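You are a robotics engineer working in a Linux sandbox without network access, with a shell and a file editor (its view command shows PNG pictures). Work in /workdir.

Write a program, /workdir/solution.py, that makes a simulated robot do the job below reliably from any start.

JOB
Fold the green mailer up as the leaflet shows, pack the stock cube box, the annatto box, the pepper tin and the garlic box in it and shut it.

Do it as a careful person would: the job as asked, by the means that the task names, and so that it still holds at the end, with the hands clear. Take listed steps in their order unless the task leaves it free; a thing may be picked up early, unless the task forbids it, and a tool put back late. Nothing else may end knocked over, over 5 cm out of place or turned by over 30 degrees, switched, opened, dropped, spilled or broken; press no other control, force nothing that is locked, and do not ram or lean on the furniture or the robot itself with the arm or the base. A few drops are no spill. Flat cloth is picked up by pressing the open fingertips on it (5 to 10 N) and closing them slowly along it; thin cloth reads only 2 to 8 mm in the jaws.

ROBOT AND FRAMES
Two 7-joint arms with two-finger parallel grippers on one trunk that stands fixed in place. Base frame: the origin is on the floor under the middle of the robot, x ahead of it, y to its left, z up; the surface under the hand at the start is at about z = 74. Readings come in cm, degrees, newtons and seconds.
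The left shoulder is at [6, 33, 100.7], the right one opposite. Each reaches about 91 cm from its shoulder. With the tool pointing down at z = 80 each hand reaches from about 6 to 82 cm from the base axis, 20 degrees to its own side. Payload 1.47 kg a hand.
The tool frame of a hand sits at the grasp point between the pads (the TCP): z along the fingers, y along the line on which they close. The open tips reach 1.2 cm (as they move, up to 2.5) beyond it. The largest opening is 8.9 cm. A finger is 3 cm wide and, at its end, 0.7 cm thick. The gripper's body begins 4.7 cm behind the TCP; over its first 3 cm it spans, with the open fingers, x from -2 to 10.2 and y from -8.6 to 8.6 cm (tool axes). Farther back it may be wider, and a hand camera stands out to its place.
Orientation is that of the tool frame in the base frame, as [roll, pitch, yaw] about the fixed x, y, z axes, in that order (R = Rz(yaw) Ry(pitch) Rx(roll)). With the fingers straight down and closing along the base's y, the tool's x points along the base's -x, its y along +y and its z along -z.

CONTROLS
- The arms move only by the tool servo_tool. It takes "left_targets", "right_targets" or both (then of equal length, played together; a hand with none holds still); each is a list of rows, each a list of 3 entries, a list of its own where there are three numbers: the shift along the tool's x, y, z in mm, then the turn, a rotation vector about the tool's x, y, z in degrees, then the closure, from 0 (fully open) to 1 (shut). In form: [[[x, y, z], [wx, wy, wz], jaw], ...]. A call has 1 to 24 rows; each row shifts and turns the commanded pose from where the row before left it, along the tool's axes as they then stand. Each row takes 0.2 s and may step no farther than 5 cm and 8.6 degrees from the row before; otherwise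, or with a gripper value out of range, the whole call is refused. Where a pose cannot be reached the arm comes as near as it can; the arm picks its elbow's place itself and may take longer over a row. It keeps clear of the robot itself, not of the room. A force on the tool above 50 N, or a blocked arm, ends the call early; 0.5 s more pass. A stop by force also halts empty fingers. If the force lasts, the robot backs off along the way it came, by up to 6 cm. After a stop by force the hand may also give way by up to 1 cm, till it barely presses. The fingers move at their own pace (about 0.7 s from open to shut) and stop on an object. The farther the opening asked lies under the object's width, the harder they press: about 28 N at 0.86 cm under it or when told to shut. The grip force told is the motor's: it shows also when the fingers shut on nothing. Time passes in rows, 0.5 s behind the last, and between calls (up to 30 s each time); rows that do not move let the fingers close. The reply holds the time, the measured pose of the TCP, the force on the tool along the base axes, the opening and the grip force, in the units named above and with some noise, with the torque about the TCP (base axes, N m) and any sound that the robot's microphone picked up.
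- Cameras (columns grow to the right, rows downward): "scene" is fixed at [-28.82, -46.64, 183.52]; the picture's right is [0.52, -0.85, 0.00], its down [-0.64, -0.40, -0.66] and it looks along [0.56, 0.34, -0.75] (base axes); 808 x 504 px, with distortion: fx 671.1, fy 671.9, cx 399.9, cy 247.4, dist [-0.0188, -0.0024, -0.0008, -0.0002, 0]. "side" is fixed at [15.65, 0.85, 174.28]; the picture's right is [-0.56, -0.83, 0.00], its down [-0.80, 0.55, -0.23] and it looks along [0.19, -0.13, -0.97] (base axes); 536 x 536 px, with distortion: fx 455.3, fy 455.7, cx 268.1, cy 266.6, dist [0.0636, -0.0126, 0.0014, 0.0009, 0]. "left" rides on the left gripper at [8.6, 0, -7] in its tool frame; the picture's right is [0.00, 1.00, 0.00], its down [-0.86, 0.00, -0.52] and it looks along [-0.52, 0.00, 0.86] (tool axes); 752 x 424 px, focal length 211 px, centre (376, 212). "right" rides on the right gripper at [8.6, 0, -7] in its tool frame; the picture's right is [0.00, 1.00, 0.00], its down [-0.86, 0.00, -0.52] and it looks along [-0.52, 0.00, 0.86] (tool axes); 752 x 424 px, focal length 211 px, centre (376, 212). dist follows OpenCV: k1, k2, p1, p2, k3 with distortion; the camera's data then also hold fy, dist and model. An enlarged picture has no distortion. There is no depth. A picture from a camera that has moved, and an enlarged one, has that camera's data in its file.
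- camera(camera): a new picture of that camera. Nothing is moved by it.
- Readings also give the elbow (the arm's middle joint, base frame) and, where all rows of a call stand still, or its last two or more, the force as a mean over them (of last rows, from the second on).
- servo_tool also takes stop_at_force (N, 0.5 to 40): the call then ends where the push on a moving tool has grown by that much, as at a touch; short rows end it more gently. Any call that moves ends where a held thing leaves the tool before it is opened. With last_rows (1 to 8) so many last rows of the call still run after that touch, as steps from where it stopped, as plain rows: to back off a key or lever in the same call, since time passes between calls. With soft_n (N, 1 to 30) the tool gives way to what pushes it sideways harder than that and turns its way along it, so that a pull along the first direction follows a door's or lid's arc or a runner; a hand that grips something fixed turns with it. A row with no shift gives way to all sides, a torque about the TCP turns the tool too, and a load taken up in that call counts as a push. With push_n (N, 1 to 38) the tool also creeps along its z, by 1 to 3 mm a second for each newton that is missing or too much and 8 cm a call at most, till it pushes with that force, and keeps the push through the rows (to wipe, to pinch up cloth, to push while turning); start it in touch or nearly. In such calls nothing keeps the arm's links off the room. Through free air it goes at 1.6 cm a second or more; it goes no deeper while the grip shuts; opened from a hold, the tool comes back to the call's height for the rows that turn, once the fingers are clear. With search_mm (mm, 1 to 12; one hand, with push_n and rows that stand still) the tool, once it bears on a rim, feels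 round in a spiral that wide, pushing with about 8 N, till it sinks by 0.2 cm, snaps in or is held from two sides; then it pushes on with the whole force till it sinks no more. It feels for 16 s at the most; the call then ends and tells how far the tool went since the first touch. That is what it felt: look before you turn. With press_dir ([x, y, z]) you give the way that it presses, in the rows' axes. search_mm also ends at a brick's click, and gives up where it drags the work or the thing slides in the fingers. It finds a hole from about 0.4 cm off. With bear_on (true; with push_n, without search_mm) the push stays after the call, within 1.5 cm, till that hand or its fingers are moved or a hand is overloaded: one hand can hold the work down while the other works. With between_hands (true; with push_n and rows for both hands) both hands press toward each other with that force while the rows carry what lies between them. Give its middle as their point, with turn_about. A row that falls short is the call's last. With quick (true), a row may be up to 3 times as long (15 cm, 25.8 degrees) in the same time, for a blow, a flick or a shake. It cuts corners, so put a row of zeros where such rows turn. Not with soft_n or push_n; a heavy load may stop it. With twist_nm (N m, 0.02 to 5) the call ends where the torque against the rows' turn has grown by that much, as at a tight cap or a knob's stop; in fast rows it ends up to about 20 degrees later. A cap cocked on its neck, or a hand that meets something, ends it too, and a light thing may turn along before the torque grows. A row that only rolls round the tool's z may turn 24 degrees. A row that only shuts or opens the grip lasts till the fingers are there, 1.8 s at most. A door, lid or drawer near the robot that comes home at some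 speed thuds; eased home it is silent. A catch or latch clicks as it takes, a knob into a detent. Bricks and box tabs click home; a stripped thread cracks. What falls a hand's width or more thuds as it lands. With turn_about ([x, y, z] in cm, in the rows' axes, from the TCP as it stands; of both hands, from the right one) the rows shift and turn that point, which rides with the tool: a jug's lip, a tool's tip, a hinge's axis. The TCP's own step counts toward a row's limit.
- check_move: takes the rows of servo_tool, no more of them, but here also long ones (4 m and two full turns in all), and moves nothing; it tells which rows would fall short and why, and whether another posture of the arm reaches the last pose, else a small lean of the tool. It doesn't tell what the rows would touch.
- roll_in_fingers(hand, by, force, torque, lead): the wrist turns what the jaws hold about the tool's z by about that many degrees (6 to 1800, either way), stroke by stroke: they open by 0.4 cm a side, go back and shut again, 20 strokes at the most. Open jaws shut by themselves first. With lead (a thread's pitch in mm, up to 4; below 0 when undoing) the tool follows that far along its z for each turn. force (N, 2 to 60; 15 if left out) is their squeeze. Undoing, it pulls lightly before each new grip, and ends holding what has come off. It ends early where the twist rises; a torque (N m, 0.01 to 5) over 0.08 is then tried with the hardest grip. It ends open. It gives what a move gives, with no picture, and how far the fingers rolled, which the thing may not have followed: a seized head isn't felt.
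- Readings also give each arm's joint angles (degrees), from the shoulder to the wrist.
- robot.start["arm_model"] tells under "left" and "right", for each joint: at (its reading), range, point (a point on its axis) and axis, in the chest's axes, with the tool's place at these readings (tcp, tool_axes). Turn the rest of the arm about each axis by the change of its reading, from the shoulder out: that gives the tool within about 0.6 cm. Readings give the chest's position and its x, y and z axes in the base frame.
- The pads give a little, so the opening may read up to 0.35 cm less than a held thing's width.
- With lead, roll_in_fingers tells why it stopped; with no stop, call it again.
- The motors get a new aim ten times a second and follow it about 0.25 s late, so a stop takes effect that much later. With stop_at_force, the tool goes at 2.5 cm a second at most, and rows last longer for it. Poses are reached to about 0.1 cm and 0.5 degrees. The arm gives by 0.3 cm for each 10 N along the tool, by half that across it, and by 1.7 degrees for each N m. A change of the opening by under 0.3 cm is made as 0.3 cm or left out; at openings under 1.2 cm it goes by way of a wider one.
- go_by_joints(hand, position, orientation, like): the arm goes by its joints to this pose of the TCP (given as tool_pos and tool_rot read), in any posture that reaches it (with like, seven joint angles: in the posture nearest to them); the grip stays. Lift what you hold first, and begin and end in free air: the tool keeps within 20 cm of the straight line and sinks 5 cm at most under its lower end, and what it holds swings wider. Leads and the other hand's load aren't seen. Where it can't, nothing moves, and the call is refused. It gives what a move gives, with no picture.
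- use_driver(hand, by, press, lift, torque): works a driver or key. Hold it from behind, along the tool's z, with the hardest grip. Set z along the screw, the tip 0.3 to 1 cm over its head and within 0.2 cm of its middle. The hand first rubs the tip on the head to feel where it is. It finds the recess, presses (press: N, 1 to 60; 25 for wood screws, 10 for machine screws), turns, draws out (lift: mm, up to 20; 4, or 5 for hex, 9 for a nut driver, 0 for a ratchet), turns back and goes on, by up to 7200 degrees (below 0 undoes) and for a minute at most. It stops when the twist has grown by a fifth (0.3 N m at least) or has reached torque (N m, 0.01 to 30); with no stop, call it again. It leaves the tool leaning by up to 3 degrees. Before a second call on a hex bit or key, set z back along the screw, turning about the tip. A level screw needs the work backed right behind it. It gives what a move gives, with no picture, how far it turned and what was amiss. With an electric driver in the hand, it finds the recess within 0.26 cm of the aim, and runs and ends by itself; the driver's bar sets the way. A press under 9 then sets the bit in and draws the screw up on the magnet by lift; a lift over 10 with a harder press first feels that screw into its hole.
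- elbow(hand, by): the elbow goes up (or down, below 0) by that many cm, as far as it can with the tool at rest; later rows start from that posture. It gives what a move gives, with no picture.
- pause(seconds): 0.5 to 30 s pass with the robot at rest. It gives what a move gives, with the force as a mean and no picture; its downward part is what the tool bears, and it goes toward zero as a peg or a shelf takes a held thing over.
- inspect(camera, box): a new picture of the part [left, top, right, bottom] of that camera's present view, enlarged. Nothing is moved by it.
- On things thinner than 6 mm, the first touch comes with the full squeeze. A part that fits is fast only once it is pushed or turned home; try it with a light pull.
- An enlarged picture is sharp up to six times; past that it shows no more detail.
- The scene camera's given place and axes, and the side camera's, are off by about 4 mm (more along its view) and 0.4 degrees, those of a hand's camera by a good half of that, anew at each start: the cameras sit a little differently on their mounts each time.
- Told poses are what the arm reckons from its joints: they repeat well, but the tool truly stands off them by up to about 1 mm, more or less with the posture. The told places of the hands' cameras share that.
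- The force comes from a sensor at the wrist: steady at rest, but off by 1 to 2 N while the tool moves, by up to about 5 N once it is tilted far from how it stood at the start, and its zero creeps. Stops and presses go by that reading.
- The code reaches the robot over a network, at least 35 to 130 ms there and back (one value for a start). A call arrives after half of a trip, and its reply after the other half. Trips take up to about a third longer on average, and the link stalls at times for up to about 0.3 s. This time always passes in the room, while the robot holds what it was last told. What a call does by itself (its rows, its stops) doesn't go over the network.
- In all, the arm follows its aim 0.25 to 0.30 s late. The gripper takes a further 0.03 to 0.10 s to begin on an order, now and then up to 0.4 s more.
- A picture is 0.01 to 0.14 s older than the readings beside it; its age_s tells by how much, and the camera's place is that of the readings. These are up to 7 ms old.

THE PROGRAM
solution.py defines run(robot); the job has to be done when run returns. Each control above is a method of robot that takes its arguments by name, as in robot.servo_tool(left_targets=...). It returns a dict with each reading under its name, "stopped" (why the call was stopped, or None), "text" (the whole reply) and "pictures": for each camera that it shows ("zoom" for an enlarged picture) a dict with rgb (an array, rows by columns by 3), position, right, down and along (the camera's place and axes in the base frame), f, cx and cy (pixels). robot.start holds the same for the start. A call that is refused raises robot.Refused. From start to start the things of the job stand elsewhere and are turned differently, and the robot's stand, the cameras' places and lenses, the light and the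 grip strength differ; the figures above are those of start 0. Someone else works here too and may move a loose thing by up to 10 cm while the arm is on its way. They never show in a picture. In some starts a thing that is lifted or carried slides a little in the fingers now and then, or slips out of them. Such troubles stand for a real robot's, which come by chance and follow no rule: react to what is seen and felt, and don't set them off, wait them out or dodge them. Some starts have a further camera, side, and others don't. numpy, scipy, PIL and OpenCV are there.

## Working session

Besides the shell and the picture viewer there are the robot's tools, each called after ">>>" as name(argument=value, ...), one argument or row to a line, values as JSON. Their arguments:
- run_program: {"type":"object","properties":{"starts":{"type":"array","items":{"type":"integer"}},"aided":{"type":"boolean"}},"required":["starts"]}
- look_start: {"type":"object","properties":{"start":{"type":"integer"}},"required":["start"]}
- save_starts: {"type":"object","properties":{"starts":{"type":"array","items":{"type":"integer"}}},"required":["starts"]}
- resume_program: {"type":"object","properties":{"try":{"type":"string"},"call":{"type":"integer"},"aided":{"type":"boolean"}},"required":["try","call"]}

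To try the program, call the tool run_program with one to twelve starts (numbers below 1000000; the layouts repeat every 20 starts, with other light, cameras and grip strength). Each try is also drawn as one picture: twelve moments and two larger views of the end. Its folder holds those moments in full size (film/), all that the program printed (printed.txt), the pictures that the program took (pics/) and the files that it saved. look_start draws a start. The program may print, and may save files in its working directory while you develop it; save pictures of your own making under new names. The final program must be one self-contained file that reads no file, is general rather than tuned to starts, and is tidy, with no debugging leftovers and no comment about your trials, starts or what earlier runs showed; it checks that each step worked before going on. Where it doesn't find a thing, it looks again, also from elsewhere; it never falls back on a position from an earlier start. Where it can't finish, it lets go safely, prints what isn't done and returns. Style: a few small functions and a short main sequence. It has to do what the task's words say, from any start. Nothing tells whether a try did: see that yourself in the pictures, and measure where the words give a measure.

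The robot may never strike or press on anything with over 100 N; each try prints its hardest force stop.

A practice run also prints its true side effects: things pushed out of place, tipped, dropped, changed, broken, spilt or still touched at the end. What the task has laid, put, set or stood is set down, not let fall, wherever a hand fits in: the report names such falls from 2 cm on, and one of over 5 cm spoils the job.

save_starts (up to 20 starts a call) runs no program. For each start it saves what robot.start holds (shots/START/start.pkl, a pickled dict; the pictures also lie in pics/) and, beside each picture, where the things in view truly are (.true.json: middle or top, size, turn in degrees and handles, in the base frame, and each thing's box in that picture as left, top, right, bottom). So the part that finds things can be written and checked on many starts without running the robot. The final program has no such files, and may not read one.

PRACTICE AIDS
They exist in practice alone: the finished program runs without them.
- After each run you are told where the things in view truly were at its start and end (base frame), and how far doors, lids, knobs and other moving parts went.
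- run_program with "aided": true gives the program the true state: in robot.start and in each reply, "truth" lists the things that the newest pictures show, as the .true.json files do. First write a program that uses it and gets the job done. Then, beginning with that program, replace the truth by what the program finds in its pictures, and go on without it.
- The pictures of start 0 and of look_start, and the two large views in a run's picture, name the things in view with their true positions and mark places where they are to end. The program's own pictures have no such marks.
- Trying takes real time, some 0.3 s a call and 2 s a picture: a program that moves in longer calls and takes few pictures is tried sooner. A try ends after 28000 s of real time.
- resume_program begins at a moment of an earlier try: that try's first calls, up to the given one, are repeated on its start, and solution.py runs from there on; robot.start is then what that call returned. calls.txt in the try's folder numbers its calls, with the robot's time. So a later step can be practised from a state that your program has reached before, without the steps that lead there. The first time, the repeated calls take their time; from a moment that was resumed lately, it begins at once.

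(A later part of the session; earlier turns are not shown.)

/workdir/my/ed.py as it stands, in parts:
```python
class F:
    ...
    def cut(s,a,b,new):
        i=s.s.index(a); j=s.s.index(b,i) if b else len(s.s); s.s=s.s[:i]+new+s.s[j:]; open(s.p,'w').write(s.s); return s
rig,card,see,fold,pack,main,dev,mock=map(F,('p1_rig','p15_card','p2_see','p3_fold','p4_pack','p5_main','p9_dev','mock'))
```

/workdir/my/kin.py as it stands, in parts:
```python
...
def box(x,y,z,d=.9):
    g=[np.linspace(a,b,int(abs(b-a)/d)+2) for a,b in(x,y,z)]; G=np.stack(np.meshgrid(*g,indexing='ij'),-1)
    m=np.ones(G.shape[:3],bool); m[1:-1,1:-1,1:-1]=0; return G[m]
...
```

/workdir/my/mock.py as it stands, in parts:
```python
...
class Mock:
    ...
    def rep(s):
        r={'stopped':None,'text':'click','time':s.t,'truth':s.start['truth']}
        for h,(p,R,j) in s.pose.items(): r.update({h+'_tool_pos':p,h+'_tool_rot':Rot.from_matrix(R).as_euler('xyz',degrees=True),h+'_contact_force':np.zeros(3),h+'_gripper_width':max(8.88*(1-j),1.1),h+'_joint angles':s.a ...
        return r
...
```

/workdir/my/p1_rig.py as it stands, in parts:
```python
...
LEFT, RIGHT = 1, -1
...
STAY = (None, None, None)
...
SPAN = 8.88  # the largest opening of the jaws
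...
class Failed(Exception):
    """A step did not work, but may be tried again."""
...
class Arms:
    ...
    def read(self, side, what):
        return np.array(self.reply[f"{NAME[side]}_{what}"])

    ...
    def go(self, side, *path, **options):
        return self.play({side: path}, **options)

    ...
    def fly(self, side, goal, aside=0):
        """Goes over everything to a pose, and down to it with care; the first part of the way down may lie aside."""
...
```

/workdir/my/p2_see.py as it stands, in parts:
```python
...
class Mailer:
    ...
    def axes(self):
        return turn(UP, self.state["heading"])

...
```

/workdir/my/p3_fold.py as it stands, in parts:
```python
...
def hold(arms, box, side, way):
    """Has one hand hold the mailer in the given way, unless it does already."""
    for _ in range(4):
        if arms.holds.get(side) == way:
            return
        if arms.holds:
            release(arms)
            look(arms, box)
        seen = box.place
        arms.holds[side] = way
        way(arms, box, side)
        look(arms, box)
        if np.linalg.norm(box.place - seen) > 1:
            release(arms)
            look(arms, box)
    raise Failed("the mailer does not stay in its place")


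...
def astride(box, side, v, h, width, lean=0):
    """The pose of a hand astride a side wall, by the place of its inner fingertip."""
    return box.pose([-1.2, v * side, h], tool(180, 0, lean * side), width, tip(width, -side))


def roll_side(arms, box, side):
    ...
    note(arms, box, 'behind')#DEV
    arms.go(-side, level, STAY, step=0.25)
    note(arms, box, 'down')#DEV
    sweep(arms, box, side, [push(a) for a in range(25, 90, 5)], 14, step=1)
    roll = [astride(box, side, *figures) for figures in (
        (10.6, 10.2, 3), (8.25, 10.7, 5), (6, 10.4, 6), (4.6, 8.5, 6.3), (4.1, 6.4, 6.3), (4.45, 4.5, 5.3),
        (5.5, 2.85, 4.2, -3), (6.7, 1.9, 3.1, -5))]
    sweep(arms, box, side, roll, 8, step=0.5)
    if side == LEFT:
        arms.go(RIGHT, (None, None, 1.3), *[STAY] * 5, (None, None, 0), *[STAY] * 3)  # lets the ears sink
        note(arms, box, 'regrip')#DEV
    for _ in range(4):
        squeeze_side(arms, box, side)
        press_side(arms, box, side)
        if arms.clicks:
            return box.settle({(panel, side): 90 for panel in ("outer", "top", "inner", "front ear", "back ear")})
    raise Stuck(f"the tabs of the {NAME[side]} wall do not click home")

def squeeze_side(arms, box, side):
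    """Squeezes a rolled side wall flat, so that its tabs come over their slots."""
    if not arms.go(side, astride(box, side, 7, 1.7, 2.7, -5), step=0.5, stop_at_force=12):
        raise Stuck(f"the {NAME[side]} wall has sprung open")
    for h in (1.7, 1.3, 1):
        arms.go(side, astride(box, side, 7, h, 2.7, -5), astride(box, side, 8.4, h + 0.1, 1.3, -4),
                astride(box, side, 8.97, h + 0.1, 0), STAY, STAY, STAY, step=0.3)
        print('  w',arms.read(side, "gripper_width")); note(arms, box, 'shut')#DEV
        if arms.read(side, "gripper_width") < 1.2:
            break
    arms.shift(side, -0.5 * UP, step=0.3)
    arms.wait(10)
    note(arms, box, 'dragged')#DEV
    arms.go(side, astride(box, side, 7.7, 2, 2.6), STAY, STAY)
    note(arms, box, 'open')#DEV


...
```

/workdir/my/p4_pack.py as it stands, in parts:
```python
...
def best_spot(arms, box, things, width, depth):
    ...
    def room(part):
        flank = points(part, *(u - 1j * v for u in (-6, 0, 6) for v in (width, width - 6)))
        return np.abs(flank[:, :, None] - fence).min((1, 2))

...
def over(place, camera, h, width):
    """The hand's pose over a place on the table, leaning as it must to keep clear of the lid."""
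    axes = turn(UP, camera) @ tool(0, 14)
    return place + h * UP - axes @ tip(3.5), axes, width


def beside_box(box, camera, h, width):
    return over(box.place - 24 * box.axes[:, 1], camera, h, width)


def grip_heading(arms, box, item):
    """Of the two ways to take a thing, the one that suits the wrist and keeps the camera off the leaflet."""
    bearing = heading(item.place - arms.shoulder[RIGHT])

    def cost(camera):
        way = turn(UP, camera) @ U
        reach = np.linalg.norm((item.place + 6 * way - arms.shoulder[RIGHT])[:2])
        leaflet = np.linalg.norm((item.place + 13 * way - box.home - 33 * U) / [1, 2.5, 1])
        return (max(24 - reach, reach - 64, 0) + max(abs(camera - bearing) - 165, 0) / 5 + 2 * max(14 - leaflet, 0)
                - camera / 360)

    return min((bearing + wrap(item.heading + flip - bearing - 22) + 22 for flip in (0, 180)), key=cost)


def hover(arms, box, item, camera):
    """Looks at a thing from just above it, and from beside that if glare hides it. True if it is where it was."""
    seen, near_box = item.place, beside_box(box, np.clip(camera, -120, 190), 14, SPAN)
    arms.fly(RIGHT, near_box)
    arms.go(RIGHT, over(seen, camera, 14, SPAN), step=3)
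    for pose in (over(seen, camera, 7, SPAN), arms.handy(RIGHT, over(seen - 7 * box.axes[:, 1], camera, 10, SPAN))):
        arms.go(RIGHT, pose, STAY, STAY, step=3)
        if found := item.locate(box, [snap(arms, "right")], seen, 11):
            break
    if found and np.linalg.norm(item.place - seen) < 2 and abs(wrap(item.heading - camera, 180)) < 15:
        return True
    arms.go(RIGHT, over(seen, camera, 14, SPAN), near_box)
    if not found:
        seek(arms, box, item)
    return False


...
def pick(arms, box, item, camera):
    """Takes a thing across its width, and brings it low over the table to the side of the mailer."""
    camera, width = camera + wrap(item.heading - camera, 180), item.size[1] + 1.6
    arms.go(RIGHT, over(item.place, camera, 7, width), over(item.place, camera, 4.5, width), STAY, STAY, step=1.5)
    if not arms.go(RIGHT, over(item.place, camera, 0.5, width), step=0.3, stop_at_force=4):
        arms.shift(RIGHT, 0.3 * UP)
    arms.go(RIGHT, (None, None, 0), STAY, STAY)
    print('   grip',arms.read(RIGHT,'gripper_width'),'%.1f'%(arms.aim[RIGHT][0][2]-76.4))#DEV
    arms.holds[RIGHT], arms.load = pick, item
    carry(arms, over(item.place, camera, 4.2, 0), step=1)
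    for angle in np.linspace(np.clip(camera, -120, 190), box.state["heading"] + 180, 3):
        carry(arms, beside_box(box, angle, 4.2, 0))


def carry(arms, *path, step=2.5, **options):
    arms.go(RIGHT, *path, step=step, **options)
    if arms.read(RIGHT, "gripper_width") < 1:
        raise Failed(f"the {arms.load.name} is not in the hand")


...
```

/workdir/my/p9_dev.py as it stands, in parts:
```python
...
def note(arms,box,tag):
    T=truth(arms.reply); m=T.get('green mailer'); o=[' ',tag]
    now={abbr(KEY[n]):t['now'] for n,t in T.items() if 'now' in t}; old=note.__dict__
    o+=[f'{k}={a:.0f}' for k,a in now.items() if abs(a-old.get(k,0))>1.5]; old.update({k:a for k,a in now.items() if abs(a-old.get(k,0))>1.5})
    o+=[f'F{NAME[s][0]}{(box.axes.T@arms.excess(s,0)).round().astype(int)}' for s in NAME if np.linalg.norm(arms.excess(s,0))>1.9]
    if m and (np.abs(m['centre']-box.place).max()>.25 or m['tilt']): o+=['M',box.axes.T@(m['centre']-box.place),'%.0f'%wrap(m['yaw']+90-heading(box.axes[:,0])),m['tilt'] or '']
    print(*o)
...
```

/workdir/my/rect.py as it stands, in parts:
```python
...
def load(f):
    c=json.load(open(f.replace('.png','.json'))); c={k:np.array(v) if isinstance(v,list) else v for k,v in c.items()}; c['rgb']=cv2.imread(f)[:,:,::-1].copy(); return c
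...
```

```bash
cd /workdir && cat my/ed.py my/brief.sh my/from.sh my/mk.sh; ls runs | tail -12; cat runs/066_start21/log.txt | cut -c1-170 | head -60; grep -n "LOOK\|STEP" runs/065_start21/log.txt | sed -n 1,60p | cut -c1-120
```

```text
class F:
    def __init__(s,n): s.p=f'/workdir/my/{n}.py'; s.s=open(s.p).read()
    def rep(s,a,b):
        assert a in s.s,(s.p,a); s.s=s.s.replace(a,b); open(s.p,'w').write(s.s); return s
    def cut(s,a,b,new):
        i=s.s.index(a); j=s.s.index(b,i) if b else len(s.s); s.s=s.s[:i]+new+s.s[j:]; open(s.p,'w').write(s.s); return s
rig,card,see,fold,pack,main,dev,mock=map(F,('p1_rig','p15_card','p2_see','p3_fold','p4_pack','p5_main','p9_dev','mock'))
# brief.sh nruns : steps, vision errors and troubles only
cd /workdir; for d in $(ls -dtr runs/*|tail -${1:-1}); do echo "== $d"; python - $d <<'P'
import sys,re
o=[]
for l in open(sys.argv[1]+'/log.txt'):
    l=l.rstrip()
    if l.startswith('STEP'): o.append('|'+l[5:].replace('fold_','').replace(' -1','R').replace(' 1 ','L'))
    elif re.match('LOOK|FIND|ITEMS',l):
        if '!' in l: o.append('<'+l.split()[1]+' '+' '.join(w[1:] for w in l.split() if w[0]=='!')+'>')
    elif 'held thing' in l and 'Trying' in l: o.append('SLIP')
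    elif 'held thing' in l: o.append('*')
    elif 'HEARD' in l: o.append(l.split('heard:')[-1].strip("' "))
    elif re.match(r'  (STOP|MOVED|SHORT|spot|w )|[^ ]',l) and not re.match('mounts|SPOT|Traceback',l) and 'as was asked' not in l and 'grown' not in l: o.append('\n'*(len(l)>40)+l.strip()[:150])
print(' '.join(o))
P
done; date
# usage: from.sh <run folder name> <call>
cd /workdir; sh my/mk.sh; python - "$1" "$2" <<'P'
import sys,base64
d=open(f'/workdir/runs/{sys.argv[1]}/box{int(sys.argv[2]):04d}.pkl','rb').read()
s=open('/workdir/solution.py').read().replace("pickle.load(open(RESUME,'rb'))","pickle.loads(RESUME)").replace('RESUME=None',f'RESUME={d!r}')
open('/workdir/solution.py','w').write(s)
P
cd /workdir/my; cat p1_rig.py p15_card.py p2_see.py p3_fold.py p4_pack.py ${1:-p5_main.py} p9_dev.py > ../solution.py; cd ..; python -c "import solution"
063_start34
063_start38
064_start29
065_start21
065_start22
065_start23
065_start26
065_start27
065_start28
065_start30
065_start33
066_start21
STEP 291 roll_side 1
  behind Rfe=90 Rbe=90 Ro=9 front=83 Fr[0 0 3] M [-0.  -0.2  1.6] 0 9
  down Li=6 Ro=1 Lt=6 Lo=12 back=87 Fr[ 0 -1  3]
  0 Lo=79 Lfe=91 Fr[ 0 -1  3]
  0 Li=64 Lt=90 Lo=90 Lbe=92
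  regrip
  w 0.94
  shut Li=110 Lt=70 Lbe=90 Fl[-1  1  5]
  dragged Fl[-4  1 17]
  open Li=106 Lt=73
  HEARD 310 'heard: click, click'
LOOK 316 [42.9 17.3] 15 front=86 back=86 lid=2
STEP 316 roll_side -1
LOOK 328 [42.9 17.5] 14 front=89 back=88 lid=2
LOOK 337 [42.9 17.5] 14 front=89 back=88 lid=1
  behind Lt=86 Li=95 front=88 M [-0.2  0.1  1.6] -0 9
  down Ri=6 Rt=7 Ro=12 M [-0.1 -0.1  0.3] -0 1
  0 Ro=80 back=88
  0 Ri=53 Rt=99 Ro=90 Fr[ 0 -1  2]
  w 0.97
  shut Ri=109 Rt=72 Fl[0 2 0] Fr[-1 -3  6]
  dragged Ri=101 Rt=79 Fl[0 3 0] Fr[-3 -4 12]
  open
  HEARD 355 'heard: click, click'
LOOK 361 [42.8 17.6] 14 front=91 back=89 lid=1
STEP 361 fold_wing -1
  0 Rw=74 Rt=82 front=89 back=91 Fl[-1  2  0] Fr[ 1 -2  1]
  8 Rw=158 lid=-7 Fl[1 5 0] Fr[-2 -6  4] M [ 0.3 -0.   0.5] 2 2
LOOK 375 [42.9 17.6] 14 lid=-1 Rw=95 !y+0.2
STEP 375 fold_wing 1
LOOK 387 [42.9 17.5] 14 lid=-1
LOOK 396 [43.  17.4] 14 lid=-1
  0 Lw=63 Ri=98 Lt=84 Rw=94 Fl[3 2 0] Fr[-3 -2  0] M [-0.3  0.2  0.3] 1 1
  8 Lw=159 Fl[0 7 4] Fr[ 0 -6  1] M [ 0.4 -0.3  0.4] -2 2
LOOK 410 [43.  17.4] 14 lid=-1 Lw=96
LOOK 422 [42.8 17.4] 14 lid=-1
STEP 422 put_in stock cube box 3
SPOT [42.8 17.4] 14 -> [34.8 16.5] 15 [-24.  23.] [-41. -40.]
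LOOK 431 [42.9 17.3] 14 lid=-1
LOOK 444 [34.7 16.5] 14 lid=-1
SPOT [34.7 16.5] 14 -> [34.8 16.5] 15 [-24.  23.] [-41. -40.]
   grip 3.46 1.4
LOOK 463 [34.8 16.4] 14 lid=-1
set 0.8
LOOK 478 [34.7 16.5] 14 lid=-1
STEP 478 put_in annatto box -3
SPOT [34.7 16.5] 14 -> [34.8 16.5] 15 [-24.  23.] [-41. -40.]
   grip 3.6 1.4
LOOK 497 [34.8 16.5] 14 lid=-0
set 0.8
LOOK 512 [34.8 16.5] 14 lid=-1
STEP 512 put_in pepper tin -3
SPOT [34.8 16.5] 14 -> [34.8 16.5] 15 [-24.  23.] [-41. -40.]
   grip 3.6 1.4
LOOK 531 [34.8 16.5] 14 lid=-1
set 2.4
LOOK 546 [34.8 16.6] 14 lid=-0
STEP 546 put_in garlic box 3
SPOT [34.8 16.6] 14 -> [34.8 16.5] 15 [-24.  23.] [-41. -40.]
   grip 3.38 1.5
4:STEP 32 crease_walls
5:LOOK 42 [31.7 15.5] 11 front=0 back=-1 lid=1
23:LOOK 90 [31.7 15.5] 10 front=83 back=42 lid=-1
24:STEP 90 set_back
25:LOOK 100 [31.7 15.5] 10 front=83 back=42 lid=-1
32:LOOK 132 [31.6 15.5] 11 front=84 back=86 lid=1 Lbe=-9 Rbe=-9
33:STEP 132 shift_mailer 22 11
35:LOOK 141 [31.6 15.5] 10 front=84 back=83 lid=1
36:LOOK 154 [42.8 17.4] 15 front=84 back=83 lid=1
38:LOOK 162 [42.8 17.4] 15 front=84 back=83 lid=1
39:STEP 162 fold_ear -1 front
40:LOOK 172 [42.9 17.5] 15 front=85 back=83 lid=1
43:LOOK 187 [42.9 17.5] 15 front=79 back=83 lid=1 Rfe=92
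44:STEP 187 fold_ear -1 back
47:LOOK 202 [42.9 17.5] 15 front=83 back=69 lid=1 Rbe=91
48:STEP 202 nudge back
50:LOOK 215 [42.8 17.5] 15 front=84 back=69 lid=1
51:LOOK 226 [42.8 17.5] 15 front=84 back=69 lid=1
54:LOOK 239 [42.8 17.4] 15 front=84 back=87 lid=1
55:STEP 239 fold_ear 1 front
57:LOOK 252 [42.8 17.5] 15 front=84 back=86 lid=2
58:LOOK 261 [42.9 17.5] 15 front=84 back=87 lid=1
61:LOOK 276 [42.9 17.5] 15 front=85 back=87 lid=1 Lfe=94
62:STEP 276 fold_ear 1 back
65:LOOK 291 [42.9 17.5] 15 front=85 back=86 lid=2 Lbe=91
66:STEP 291 roll_side 1
```

```bash
cd /workdir && for d in runs/063_* runs/065_*; do echo "== $d $(grep -B1 'roll_side 1' $d/log.txt | head -1 | grep -o 'front.*back=[0-9]*')"; sed -n '/roll_side 1/,/fold_wing/p' $d/log.txt | grep "shut\|dragged\|open\|HEARD\|press" | cut -c1-70 | tr '\n' ';' | sed 's/  */ /g' | cut -c1-420; echo; done
```

```text
== runs/063_start25 front=83 back=86
 HEARD 308 'heard: click, click'; pressed Lt=82 Li=98 Fl[-5 2 17]; HEARD 362 'heard: click, click'; pressed Rt=82 Ri=98 Fr[-5 -3 13];

== runs/063_start29 front=83 back=86
 HEARD 341 'heard: click, click'; pressed Lt=86 Li=95 Fl[-8 0 19]; HEARD 424 'heard: click, click'; pressed Rt=82 Ri=98 back=89 Fr[-4 -2 12];

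== runs/063_start34 front=83 back=87
 HEARD 310 'heard: click, click'; pressed Lt=84 Li=95 Fl[-6 -1 18]; HEARD 364 'heard: click, click'; pressed Rt=82 Ri=97 back=89 Fr[-3 -3 12];

== runs/063_start38 front=83 back=86
 pressed Li=70 Lt=49 Lfe=93 Lo=52 Fl[-6 -1 18]; pressed Lfe=95 Fl[-6 -1 19]; pressed Fl[-7 -1 19];

== runs/065_start21 front=85 back=86
 pressed Fl[-7 4 23]; pressed Li=109 Fl[-6 3 22]; pressed Fl[-7 4 23];

== runs/065_start22 front=85 back=87
 HEARD 313 'heard: click, click'; pressed Lt=82 Li=98 Fl[-3 -1 15]; HEARD 358 'heard: click, click'; pressed Rt=82 Ri=97 Fr[-5 -2 13];

== runs/065_start23 front=85 back=87
 HEARD 314 'heard: click, click'; pressed Lt=82 Li=97 Fl[-4 -1 14]; HEARD 359 'heard: click, click'; pressed Rt=82 Ri=98 Fr[-5 -2 13];

== runs/065_start26 front=85 back=87
 HEARD 314 'heard: click, click'; pressed Lt=83 Li=96 Lo=90 Fl[-6 3 20]; HEARD 359 'heard: click, click'; pressed Rt=82 Ri=98 Fr[-2 0 11];

== runs/065_start27 front=85 back=87
 HEARD 375 'heard: click, click'; pressed Lt=84 Li=96 Fl[-6 2 19]; HEARD 420 'heard: click, click'; pressed Rt=84 Ri=96 back=88 Fr[-3 -2 13];

== runs/065_start28 front=87 back=87
 HEARD 312 'heard: click, click'; pressed Lt=85 Li=96 Lo=90 Fl[-8 1 21]; HEARD 357 'heard: click, click'; pressed Rt=82 Ri=98 back=89 Fr[-2 1 14];

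== runs/065_start30 front=84 back=88
 HEARD 315 'heard: click, click'; pressed Lt=87 Li=94 Lo=90 Fl[-5 0 19]; HEARD 360 'heard: click, click'; pressed Rt=82 Ri=98 front=89 Fr[-2 1 11];

== runs/065_start33 front=85 back=87
 HEARD 315 'heard: click, click'; pressed Lt=82 Li=97 Fl[-4 -1 16]; HEARD 360 'heard: click, click'; pressed Rt=82 Ri=97 back=89 Fr[-5 -2 13];
```

```bash
cd /workdir/my && python - <<'P'
from ed import *
fold.cut("    if side == LEFT:\n        arms.go(RIGHT, (None, None, 1.3)","    for _ in range(4):\n        squeeze_side","")
fold.rep("""    arms.go(side, astride(box, side, 7.7, 2, 2.6), STAY, STAY)
""","""    arms.go(side, astride(box, side, 8.55, 1.6, 1.4, -2), STAY, STAY, astride(box, side, 8.7, 1.6, 1.4, -3),
            astride(box, side, 8.7, 1.1, 1.4, -3), STAY, STAY, step=0.3)  # the inner pad alone leads the tabs down
    note(arms, box, 'led')#DEV
    arms.go(side, astride(box, side, 7.7, 1.4, 2.6), STAY, STAY, step=0.3)
""")
pack.rep('''def beside_box(box, camera, h, width):
    return over(box.place - 24 * box.axes[:, 1], camera, h, width)
''','''def lane(box, place):
    """The way that leads from a place, round the lid, to the right side of the mailer."""
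    u, v, _ = (place - box.place) @ box.axes
    return place, box.place + box.axes @ [u, min(v, -24), 0], box.place + box.axes @ [0, -24, 0]
''')
pack.cut('''    seen, near_box = item.place''','''    for pose in (over(seen, camera, 7''','''    seen, cameras = item.place, (camera, camera, np.clip(camera, -120, 190))
    way = [over(place, angle, 14, SPAN) for place, angle in zip(lane(box, seen), cameras)]
    arms.fly(RIGHT, way[2])
    arms.go(RIGHT, way[1], way[0], step=3)
''')
pack.rep("    arms.go(RIGHT, over(seen, camera, 14, SPAN), near_box)\n","    arms.go(RIGHT, *way)\n")
pack.cut('''    carry(arms, over(item.place, camera, 4.2, 0), step=1)''','''

def carry(''','''    start, corner, beside = lane(box, item.place)
    carry(arms, over(start, camera, 4.2, 0), step=1)
    carry(arms, over(corner, camera, 4.2, 0))
    for angle in np.linspace(np.clip(camera, -120, 190), box.state["heading"] + 180, 3):
        carry(arms, over(beside, angle, 4.2, 0))
''')
pack.rep('''    if arms.read(RIGHT, "gripper_width") < 1:
        raise Failed(f"the {arms.load.name} is not in the hand")''','''    if abs(arms.read(RIGHT, "gripper_width") - arms.load.size[1]) > 0.8:
        raise Failed(f"the {arms.load.name} does not sit in the hand")''')
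pack.rep('''        return (max(24 - reach, reach - 64, 0) + max(abs(camera - bearing) - 165, 0) / 5 + 2 * max(14 - leaflet, 0)
                - camera / 360)''','''        lid = np.linalg.norm(item.place + 13 * way - box.place - 3 * box.axes[:, 0])
        return (max(24 - reach, reach - 64, 0) + max(abs(camera - bearing) - 165, 0) / 5 - camera / 360
                + 2 * max(14 - leaflet, 14 - lid, 0))''')
pack.rep("keeps the camera off the leaflet.","keeps the camera off the leaflet and the lid.")
pack.rep("for u in (-6, 0, 6) for v in (width, width - 6)))","for u in (-6, 0, 6) for v in (width, width - 6)), 12 - 8j)")
P
cd /workdir; sh my/mk.sh; export OMP_NUM_THREADS=1 OPENBLAS_NUM_THREADS=1; cat my/mock.py | head -70; time python my/mock.py 7 11 19 17 2>&1 | tail -30
```

```text
import sys,pickle,inspect; sys.path.insert(0,'/workdir/my')
from kin import *; from lay import layouts
G={}; exec(open('/workdir/solution.py').read(),G); G['print']=lambda *a:a[0]=='SPOT' and sys.argv[1:] and print(G['MOCK'].n,*a[1:]); G['note']=lambda *a:None
G['Arms'].excess=lambda s,side,f:np.zeros(3)
class Mock:
    Refused=RuntimeError
    def __init__(s,n,L):
        s.start=pickle.load(open(f'/workdir/shots/{n}/start.pkl','rb')); s.start['truth']=list(L.values()); s.arms={h:Arm(h) for h in('left','right')}; s.n=n; s.t=0; s.out={}; s.k=0
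        s.pose={h:(np.array(s.start[h+'_tool_pos']),np.diag([-1.,1,-1]),0) for h in s.arms}
        for h,a in s.arms.items(): a.seed(*s.pose[h][:2])
    def rep(s):
        r={'stopped':None,'text':'click','time':s.t,'truth':s.start['truth']}
        for h,(p,R,j) in s.pose.items(): r.update({h+'_tool_pos':p,h+'_tool_rot':Rot.from_matrix(R).as_euler('xyz',degrees=True),h+'_contact_force':np.zeros(3),h+'_gripper_width':max(8.88*(1-j),1.1),h+'_joint angles':s.arms[h].q})
        return r
    def pause(s,seconds): s.t+=seconds; return s.rep()
    def go_by_joints(s,hand,position,orientation,like):
        R=Rot.from_euler('xyz',orientation,degrees=True).as_matrix(); s.pose[hand]=(np.array(position,float),R,s.pose[hand][2]); s.arms[hand].q=np.array(like,float); e=s.arms[hand].ik(s.pose[hand][0],R,25)
        if e>.1: o=s.out.setdefault(s.tag()+':'+hand[0],{}); o['SWING']=min(o.get('SWING',9),-e*4)
        return s.rep()
    def tag(s):
        names=[f.function for f in inspect.stack(0)]; names=[n for n in names[2:names.index('main')] if n not in('call','play','go','shift','<lambda>','<genexpr>','attempt','sweep','until','hold','pack','fold_walls','fold_ears','fold_sides','shut_lid')][::-1]; return '/'.join(names[:2])
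    def servo_tool(s,**kw):
        tag=s.tag()
        rows={h:kw[h+'_targets'] for h in s.arms if h+'_targets' in kw}; tag+=':'+''.join(h[0] for h in rows); N=len(next(iter(rows.values()))); s.t+=.2*N+.6
        o=s.out.setdefault(tag,{})
        for i in range(N):
            for h in rows:
                p,R,_=s.pose[h]; d,w,j=rows[h][i]; s.pose[h]=(p+R@d/10,R@Rot.from_rotvec(w,degrees=True).as_matrix(),j); s.k+=np.linalg.norm(d)/10+np.linalg.norm(w)/3
            c={}
            for h in rows:
                a=s.arms[h]; e=a.track(*s.pose[h][:2]); c[h[0]+'ik']=6.3-e*4
                if e>2: a.seed(*s.pose[h][:2])
                c[h[0]+'J1']=145-abs(a.q[0]); c[h[0]+'J7']=176-abs(a.q[6]); c[h[0]+'J4']=179-a.q[3]
            if s.k>=5 or i==N-1:
                s.k=0; c.update(clearance(s.arms,s.pose)); c['hands']+=3; c['lhand-own']+=1; c['rhand-own']+=1; c['lhand-arm']+=2; c['rhand-arm']+=2
            for k,v in c.items():
                if v<-3 and sys.argv[1:]: print('#',s.n,k,[f.function for f in inspect.stack(0)][3:8],*[np.round(s.pose[h][0]) for h in s.arms],*[s.arms[h].q.round() for h in s.arms])
                if v<5.5: o[k]=min(o.get(k,9),v-5.5)
        return s.rep()
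Ls=layouts(); res={}
def measure(box,views):
    box.state.update(box.hoped)
    if ('back ear',-1) in box.hoped and 'back' not in box.hoped: box.state.update(back=70,front=79)
    box.hoped={}
def find_mailer(arms,box):
    m=Ls[arms.robot.n]['green mailer']; T=dict(x=m['centre'][0],y=m['centre'][1],heading=G['wrap'](m['yaw']+90))
    G.update(refine=lambda s,*a:{**s,**T},relocate=lambda s,*a:s,merit=lambda *a:999); G['seen_find'](arms,box)
def locate(it,box,views,near,span):
    L=Ls[G['MOCK'].n]; P=np.array([L[k]['centre'] for k in G['ITEMS']])
    it.place,it.heading=(P.mean(0),G['heading'](P[1]-P[0])) if 'board' in it.name else (np.array(L[it.name]['centre']),L[it.name]['yaw']); it.place[2]=74; return True
G.update(measure=measure,find_mailer=find_mailer,snap=lambda *a:None,record=lambda *a:None); G['Item'].locate=locate
def one(n):
    m=Mock(n,Ls[n]); G['MOCK']=m; G['main'](G['Arms'](m),G['Mailer']()); return m.out
ns=list(map(int,sys.argv[1:])) or range(20)
for n,out in zip(ns,multiprocessing.Pool(2).map(one,ns,1)):
    for t,o in out.items():
        for k,v in o.items(): res.setdefault(t,{}).setdefault(k,[]).append(f'{n}:{-v:.0f}')
for t,o in res.items(): print(t,'|'.join(k+' '+' '.join(sorted(v,key=lambda e:-int(e.split(':')[1]))[:6])+(f' +{len(v)-6}' if len(v)>6 else '') for k,v in o.items()))
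17 [32.2 -1.9] 33 -> [40.2  7.1] 9 [-30.  31.] [-40. -34.]
17 [40.2  7.1] 9 -> [40.2  7.1] 6 [-31.  29.] [-38. -36.]
17 [40.2  7.1] 9 -> [35.2  7.1] 6 [-26.  29.] [-33. -37.]
17 [35.2  7.1] 6 -> [35.2  7.1] 6 [-26.  29.] [-33. -37.]
17 [35.2  7.1] 6 -> [35.2  7.1] 6 [-26.  29.] [-33. -37.]
17 [35.2  7.1] 6 -> [35.2  7.1] 6 [-26.  29.] [-33. -37.]
17 [35.2  7.1] 6 -> [35.2  7.1] 6 [-26.  29.] [-33. -37.]
7 [35.  20.9] -8 -> [36.   5.9] -3 [-31.  25.] [-28. -40.]
7 [36.   5.9] -3 -> [36.   4.9] -3 [-31.  26.] [-28. -39.]
7 [36.   5.9] -3 -> [35.   6.9] 6 [-26.  29.] [-33. -37.]
7 [35.   6.9] 6 -> [35.   6.9] 6 [-26.  29.] [-33. -37.]
7 [35.   6.9] 6 -> [35.   6.9] 6 [-26.  29.] [-33. -37.]
7 [35.   6.9] 6 -> [35.   6.9] 6 [-26.  29.] [-33. -37.]
7 [35.   6.9] 6 -> [35.   6.9] 6 [-26.  29.] [-33. -37.]
19 [49.9 24.7] -13 -> [49.9 18.7] 15 [-39.  25.] [-56. -39.]
19 [49.9 18.7] 15 -> [49.9 17.7] 15 [-38.  26.] [-56. -38.]
19 [49.9 18.7] 15 -> [49.9 17.7] 15 [-38.  26.] [-56. -38.]
19 [49.9 18.7] 15 -> [49.9 17.7] 15 [-38.  26.] [-56. -38.]
19 [49.9 18.7] 15 -> [49.9 17.7] 15 [-38.  26.] [-56. -38.]
19 [49.9 18.7] 15 -> [49.9 17.7] 15 [-38.  26.] [-56. -38.]
crease_walls/lift:r rhand-arm 11:4 19:3 7:2 17:1|arms 11:2 19:2
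fold_ear:r hands 7:0 11:0 19:0 17:0
roll_side:l lJ7 11:3 19:3 7:2
fold_wing:r rhand-arm 7:1 11:1 19:1 17:1
crease_walls:r rhand-arm 11:0
crease_tuck:r arms 11:1 19:1|rhand-arm 11:0 19:0
tuck_in:r arms 19:1
tuck_in/release:r arms 19:1
tuck_in/release:l arms 19:1
set_back:l lhand-arm 17:1
real	0m14.706s
user	0m26.344s
sys	0m0.221s
```

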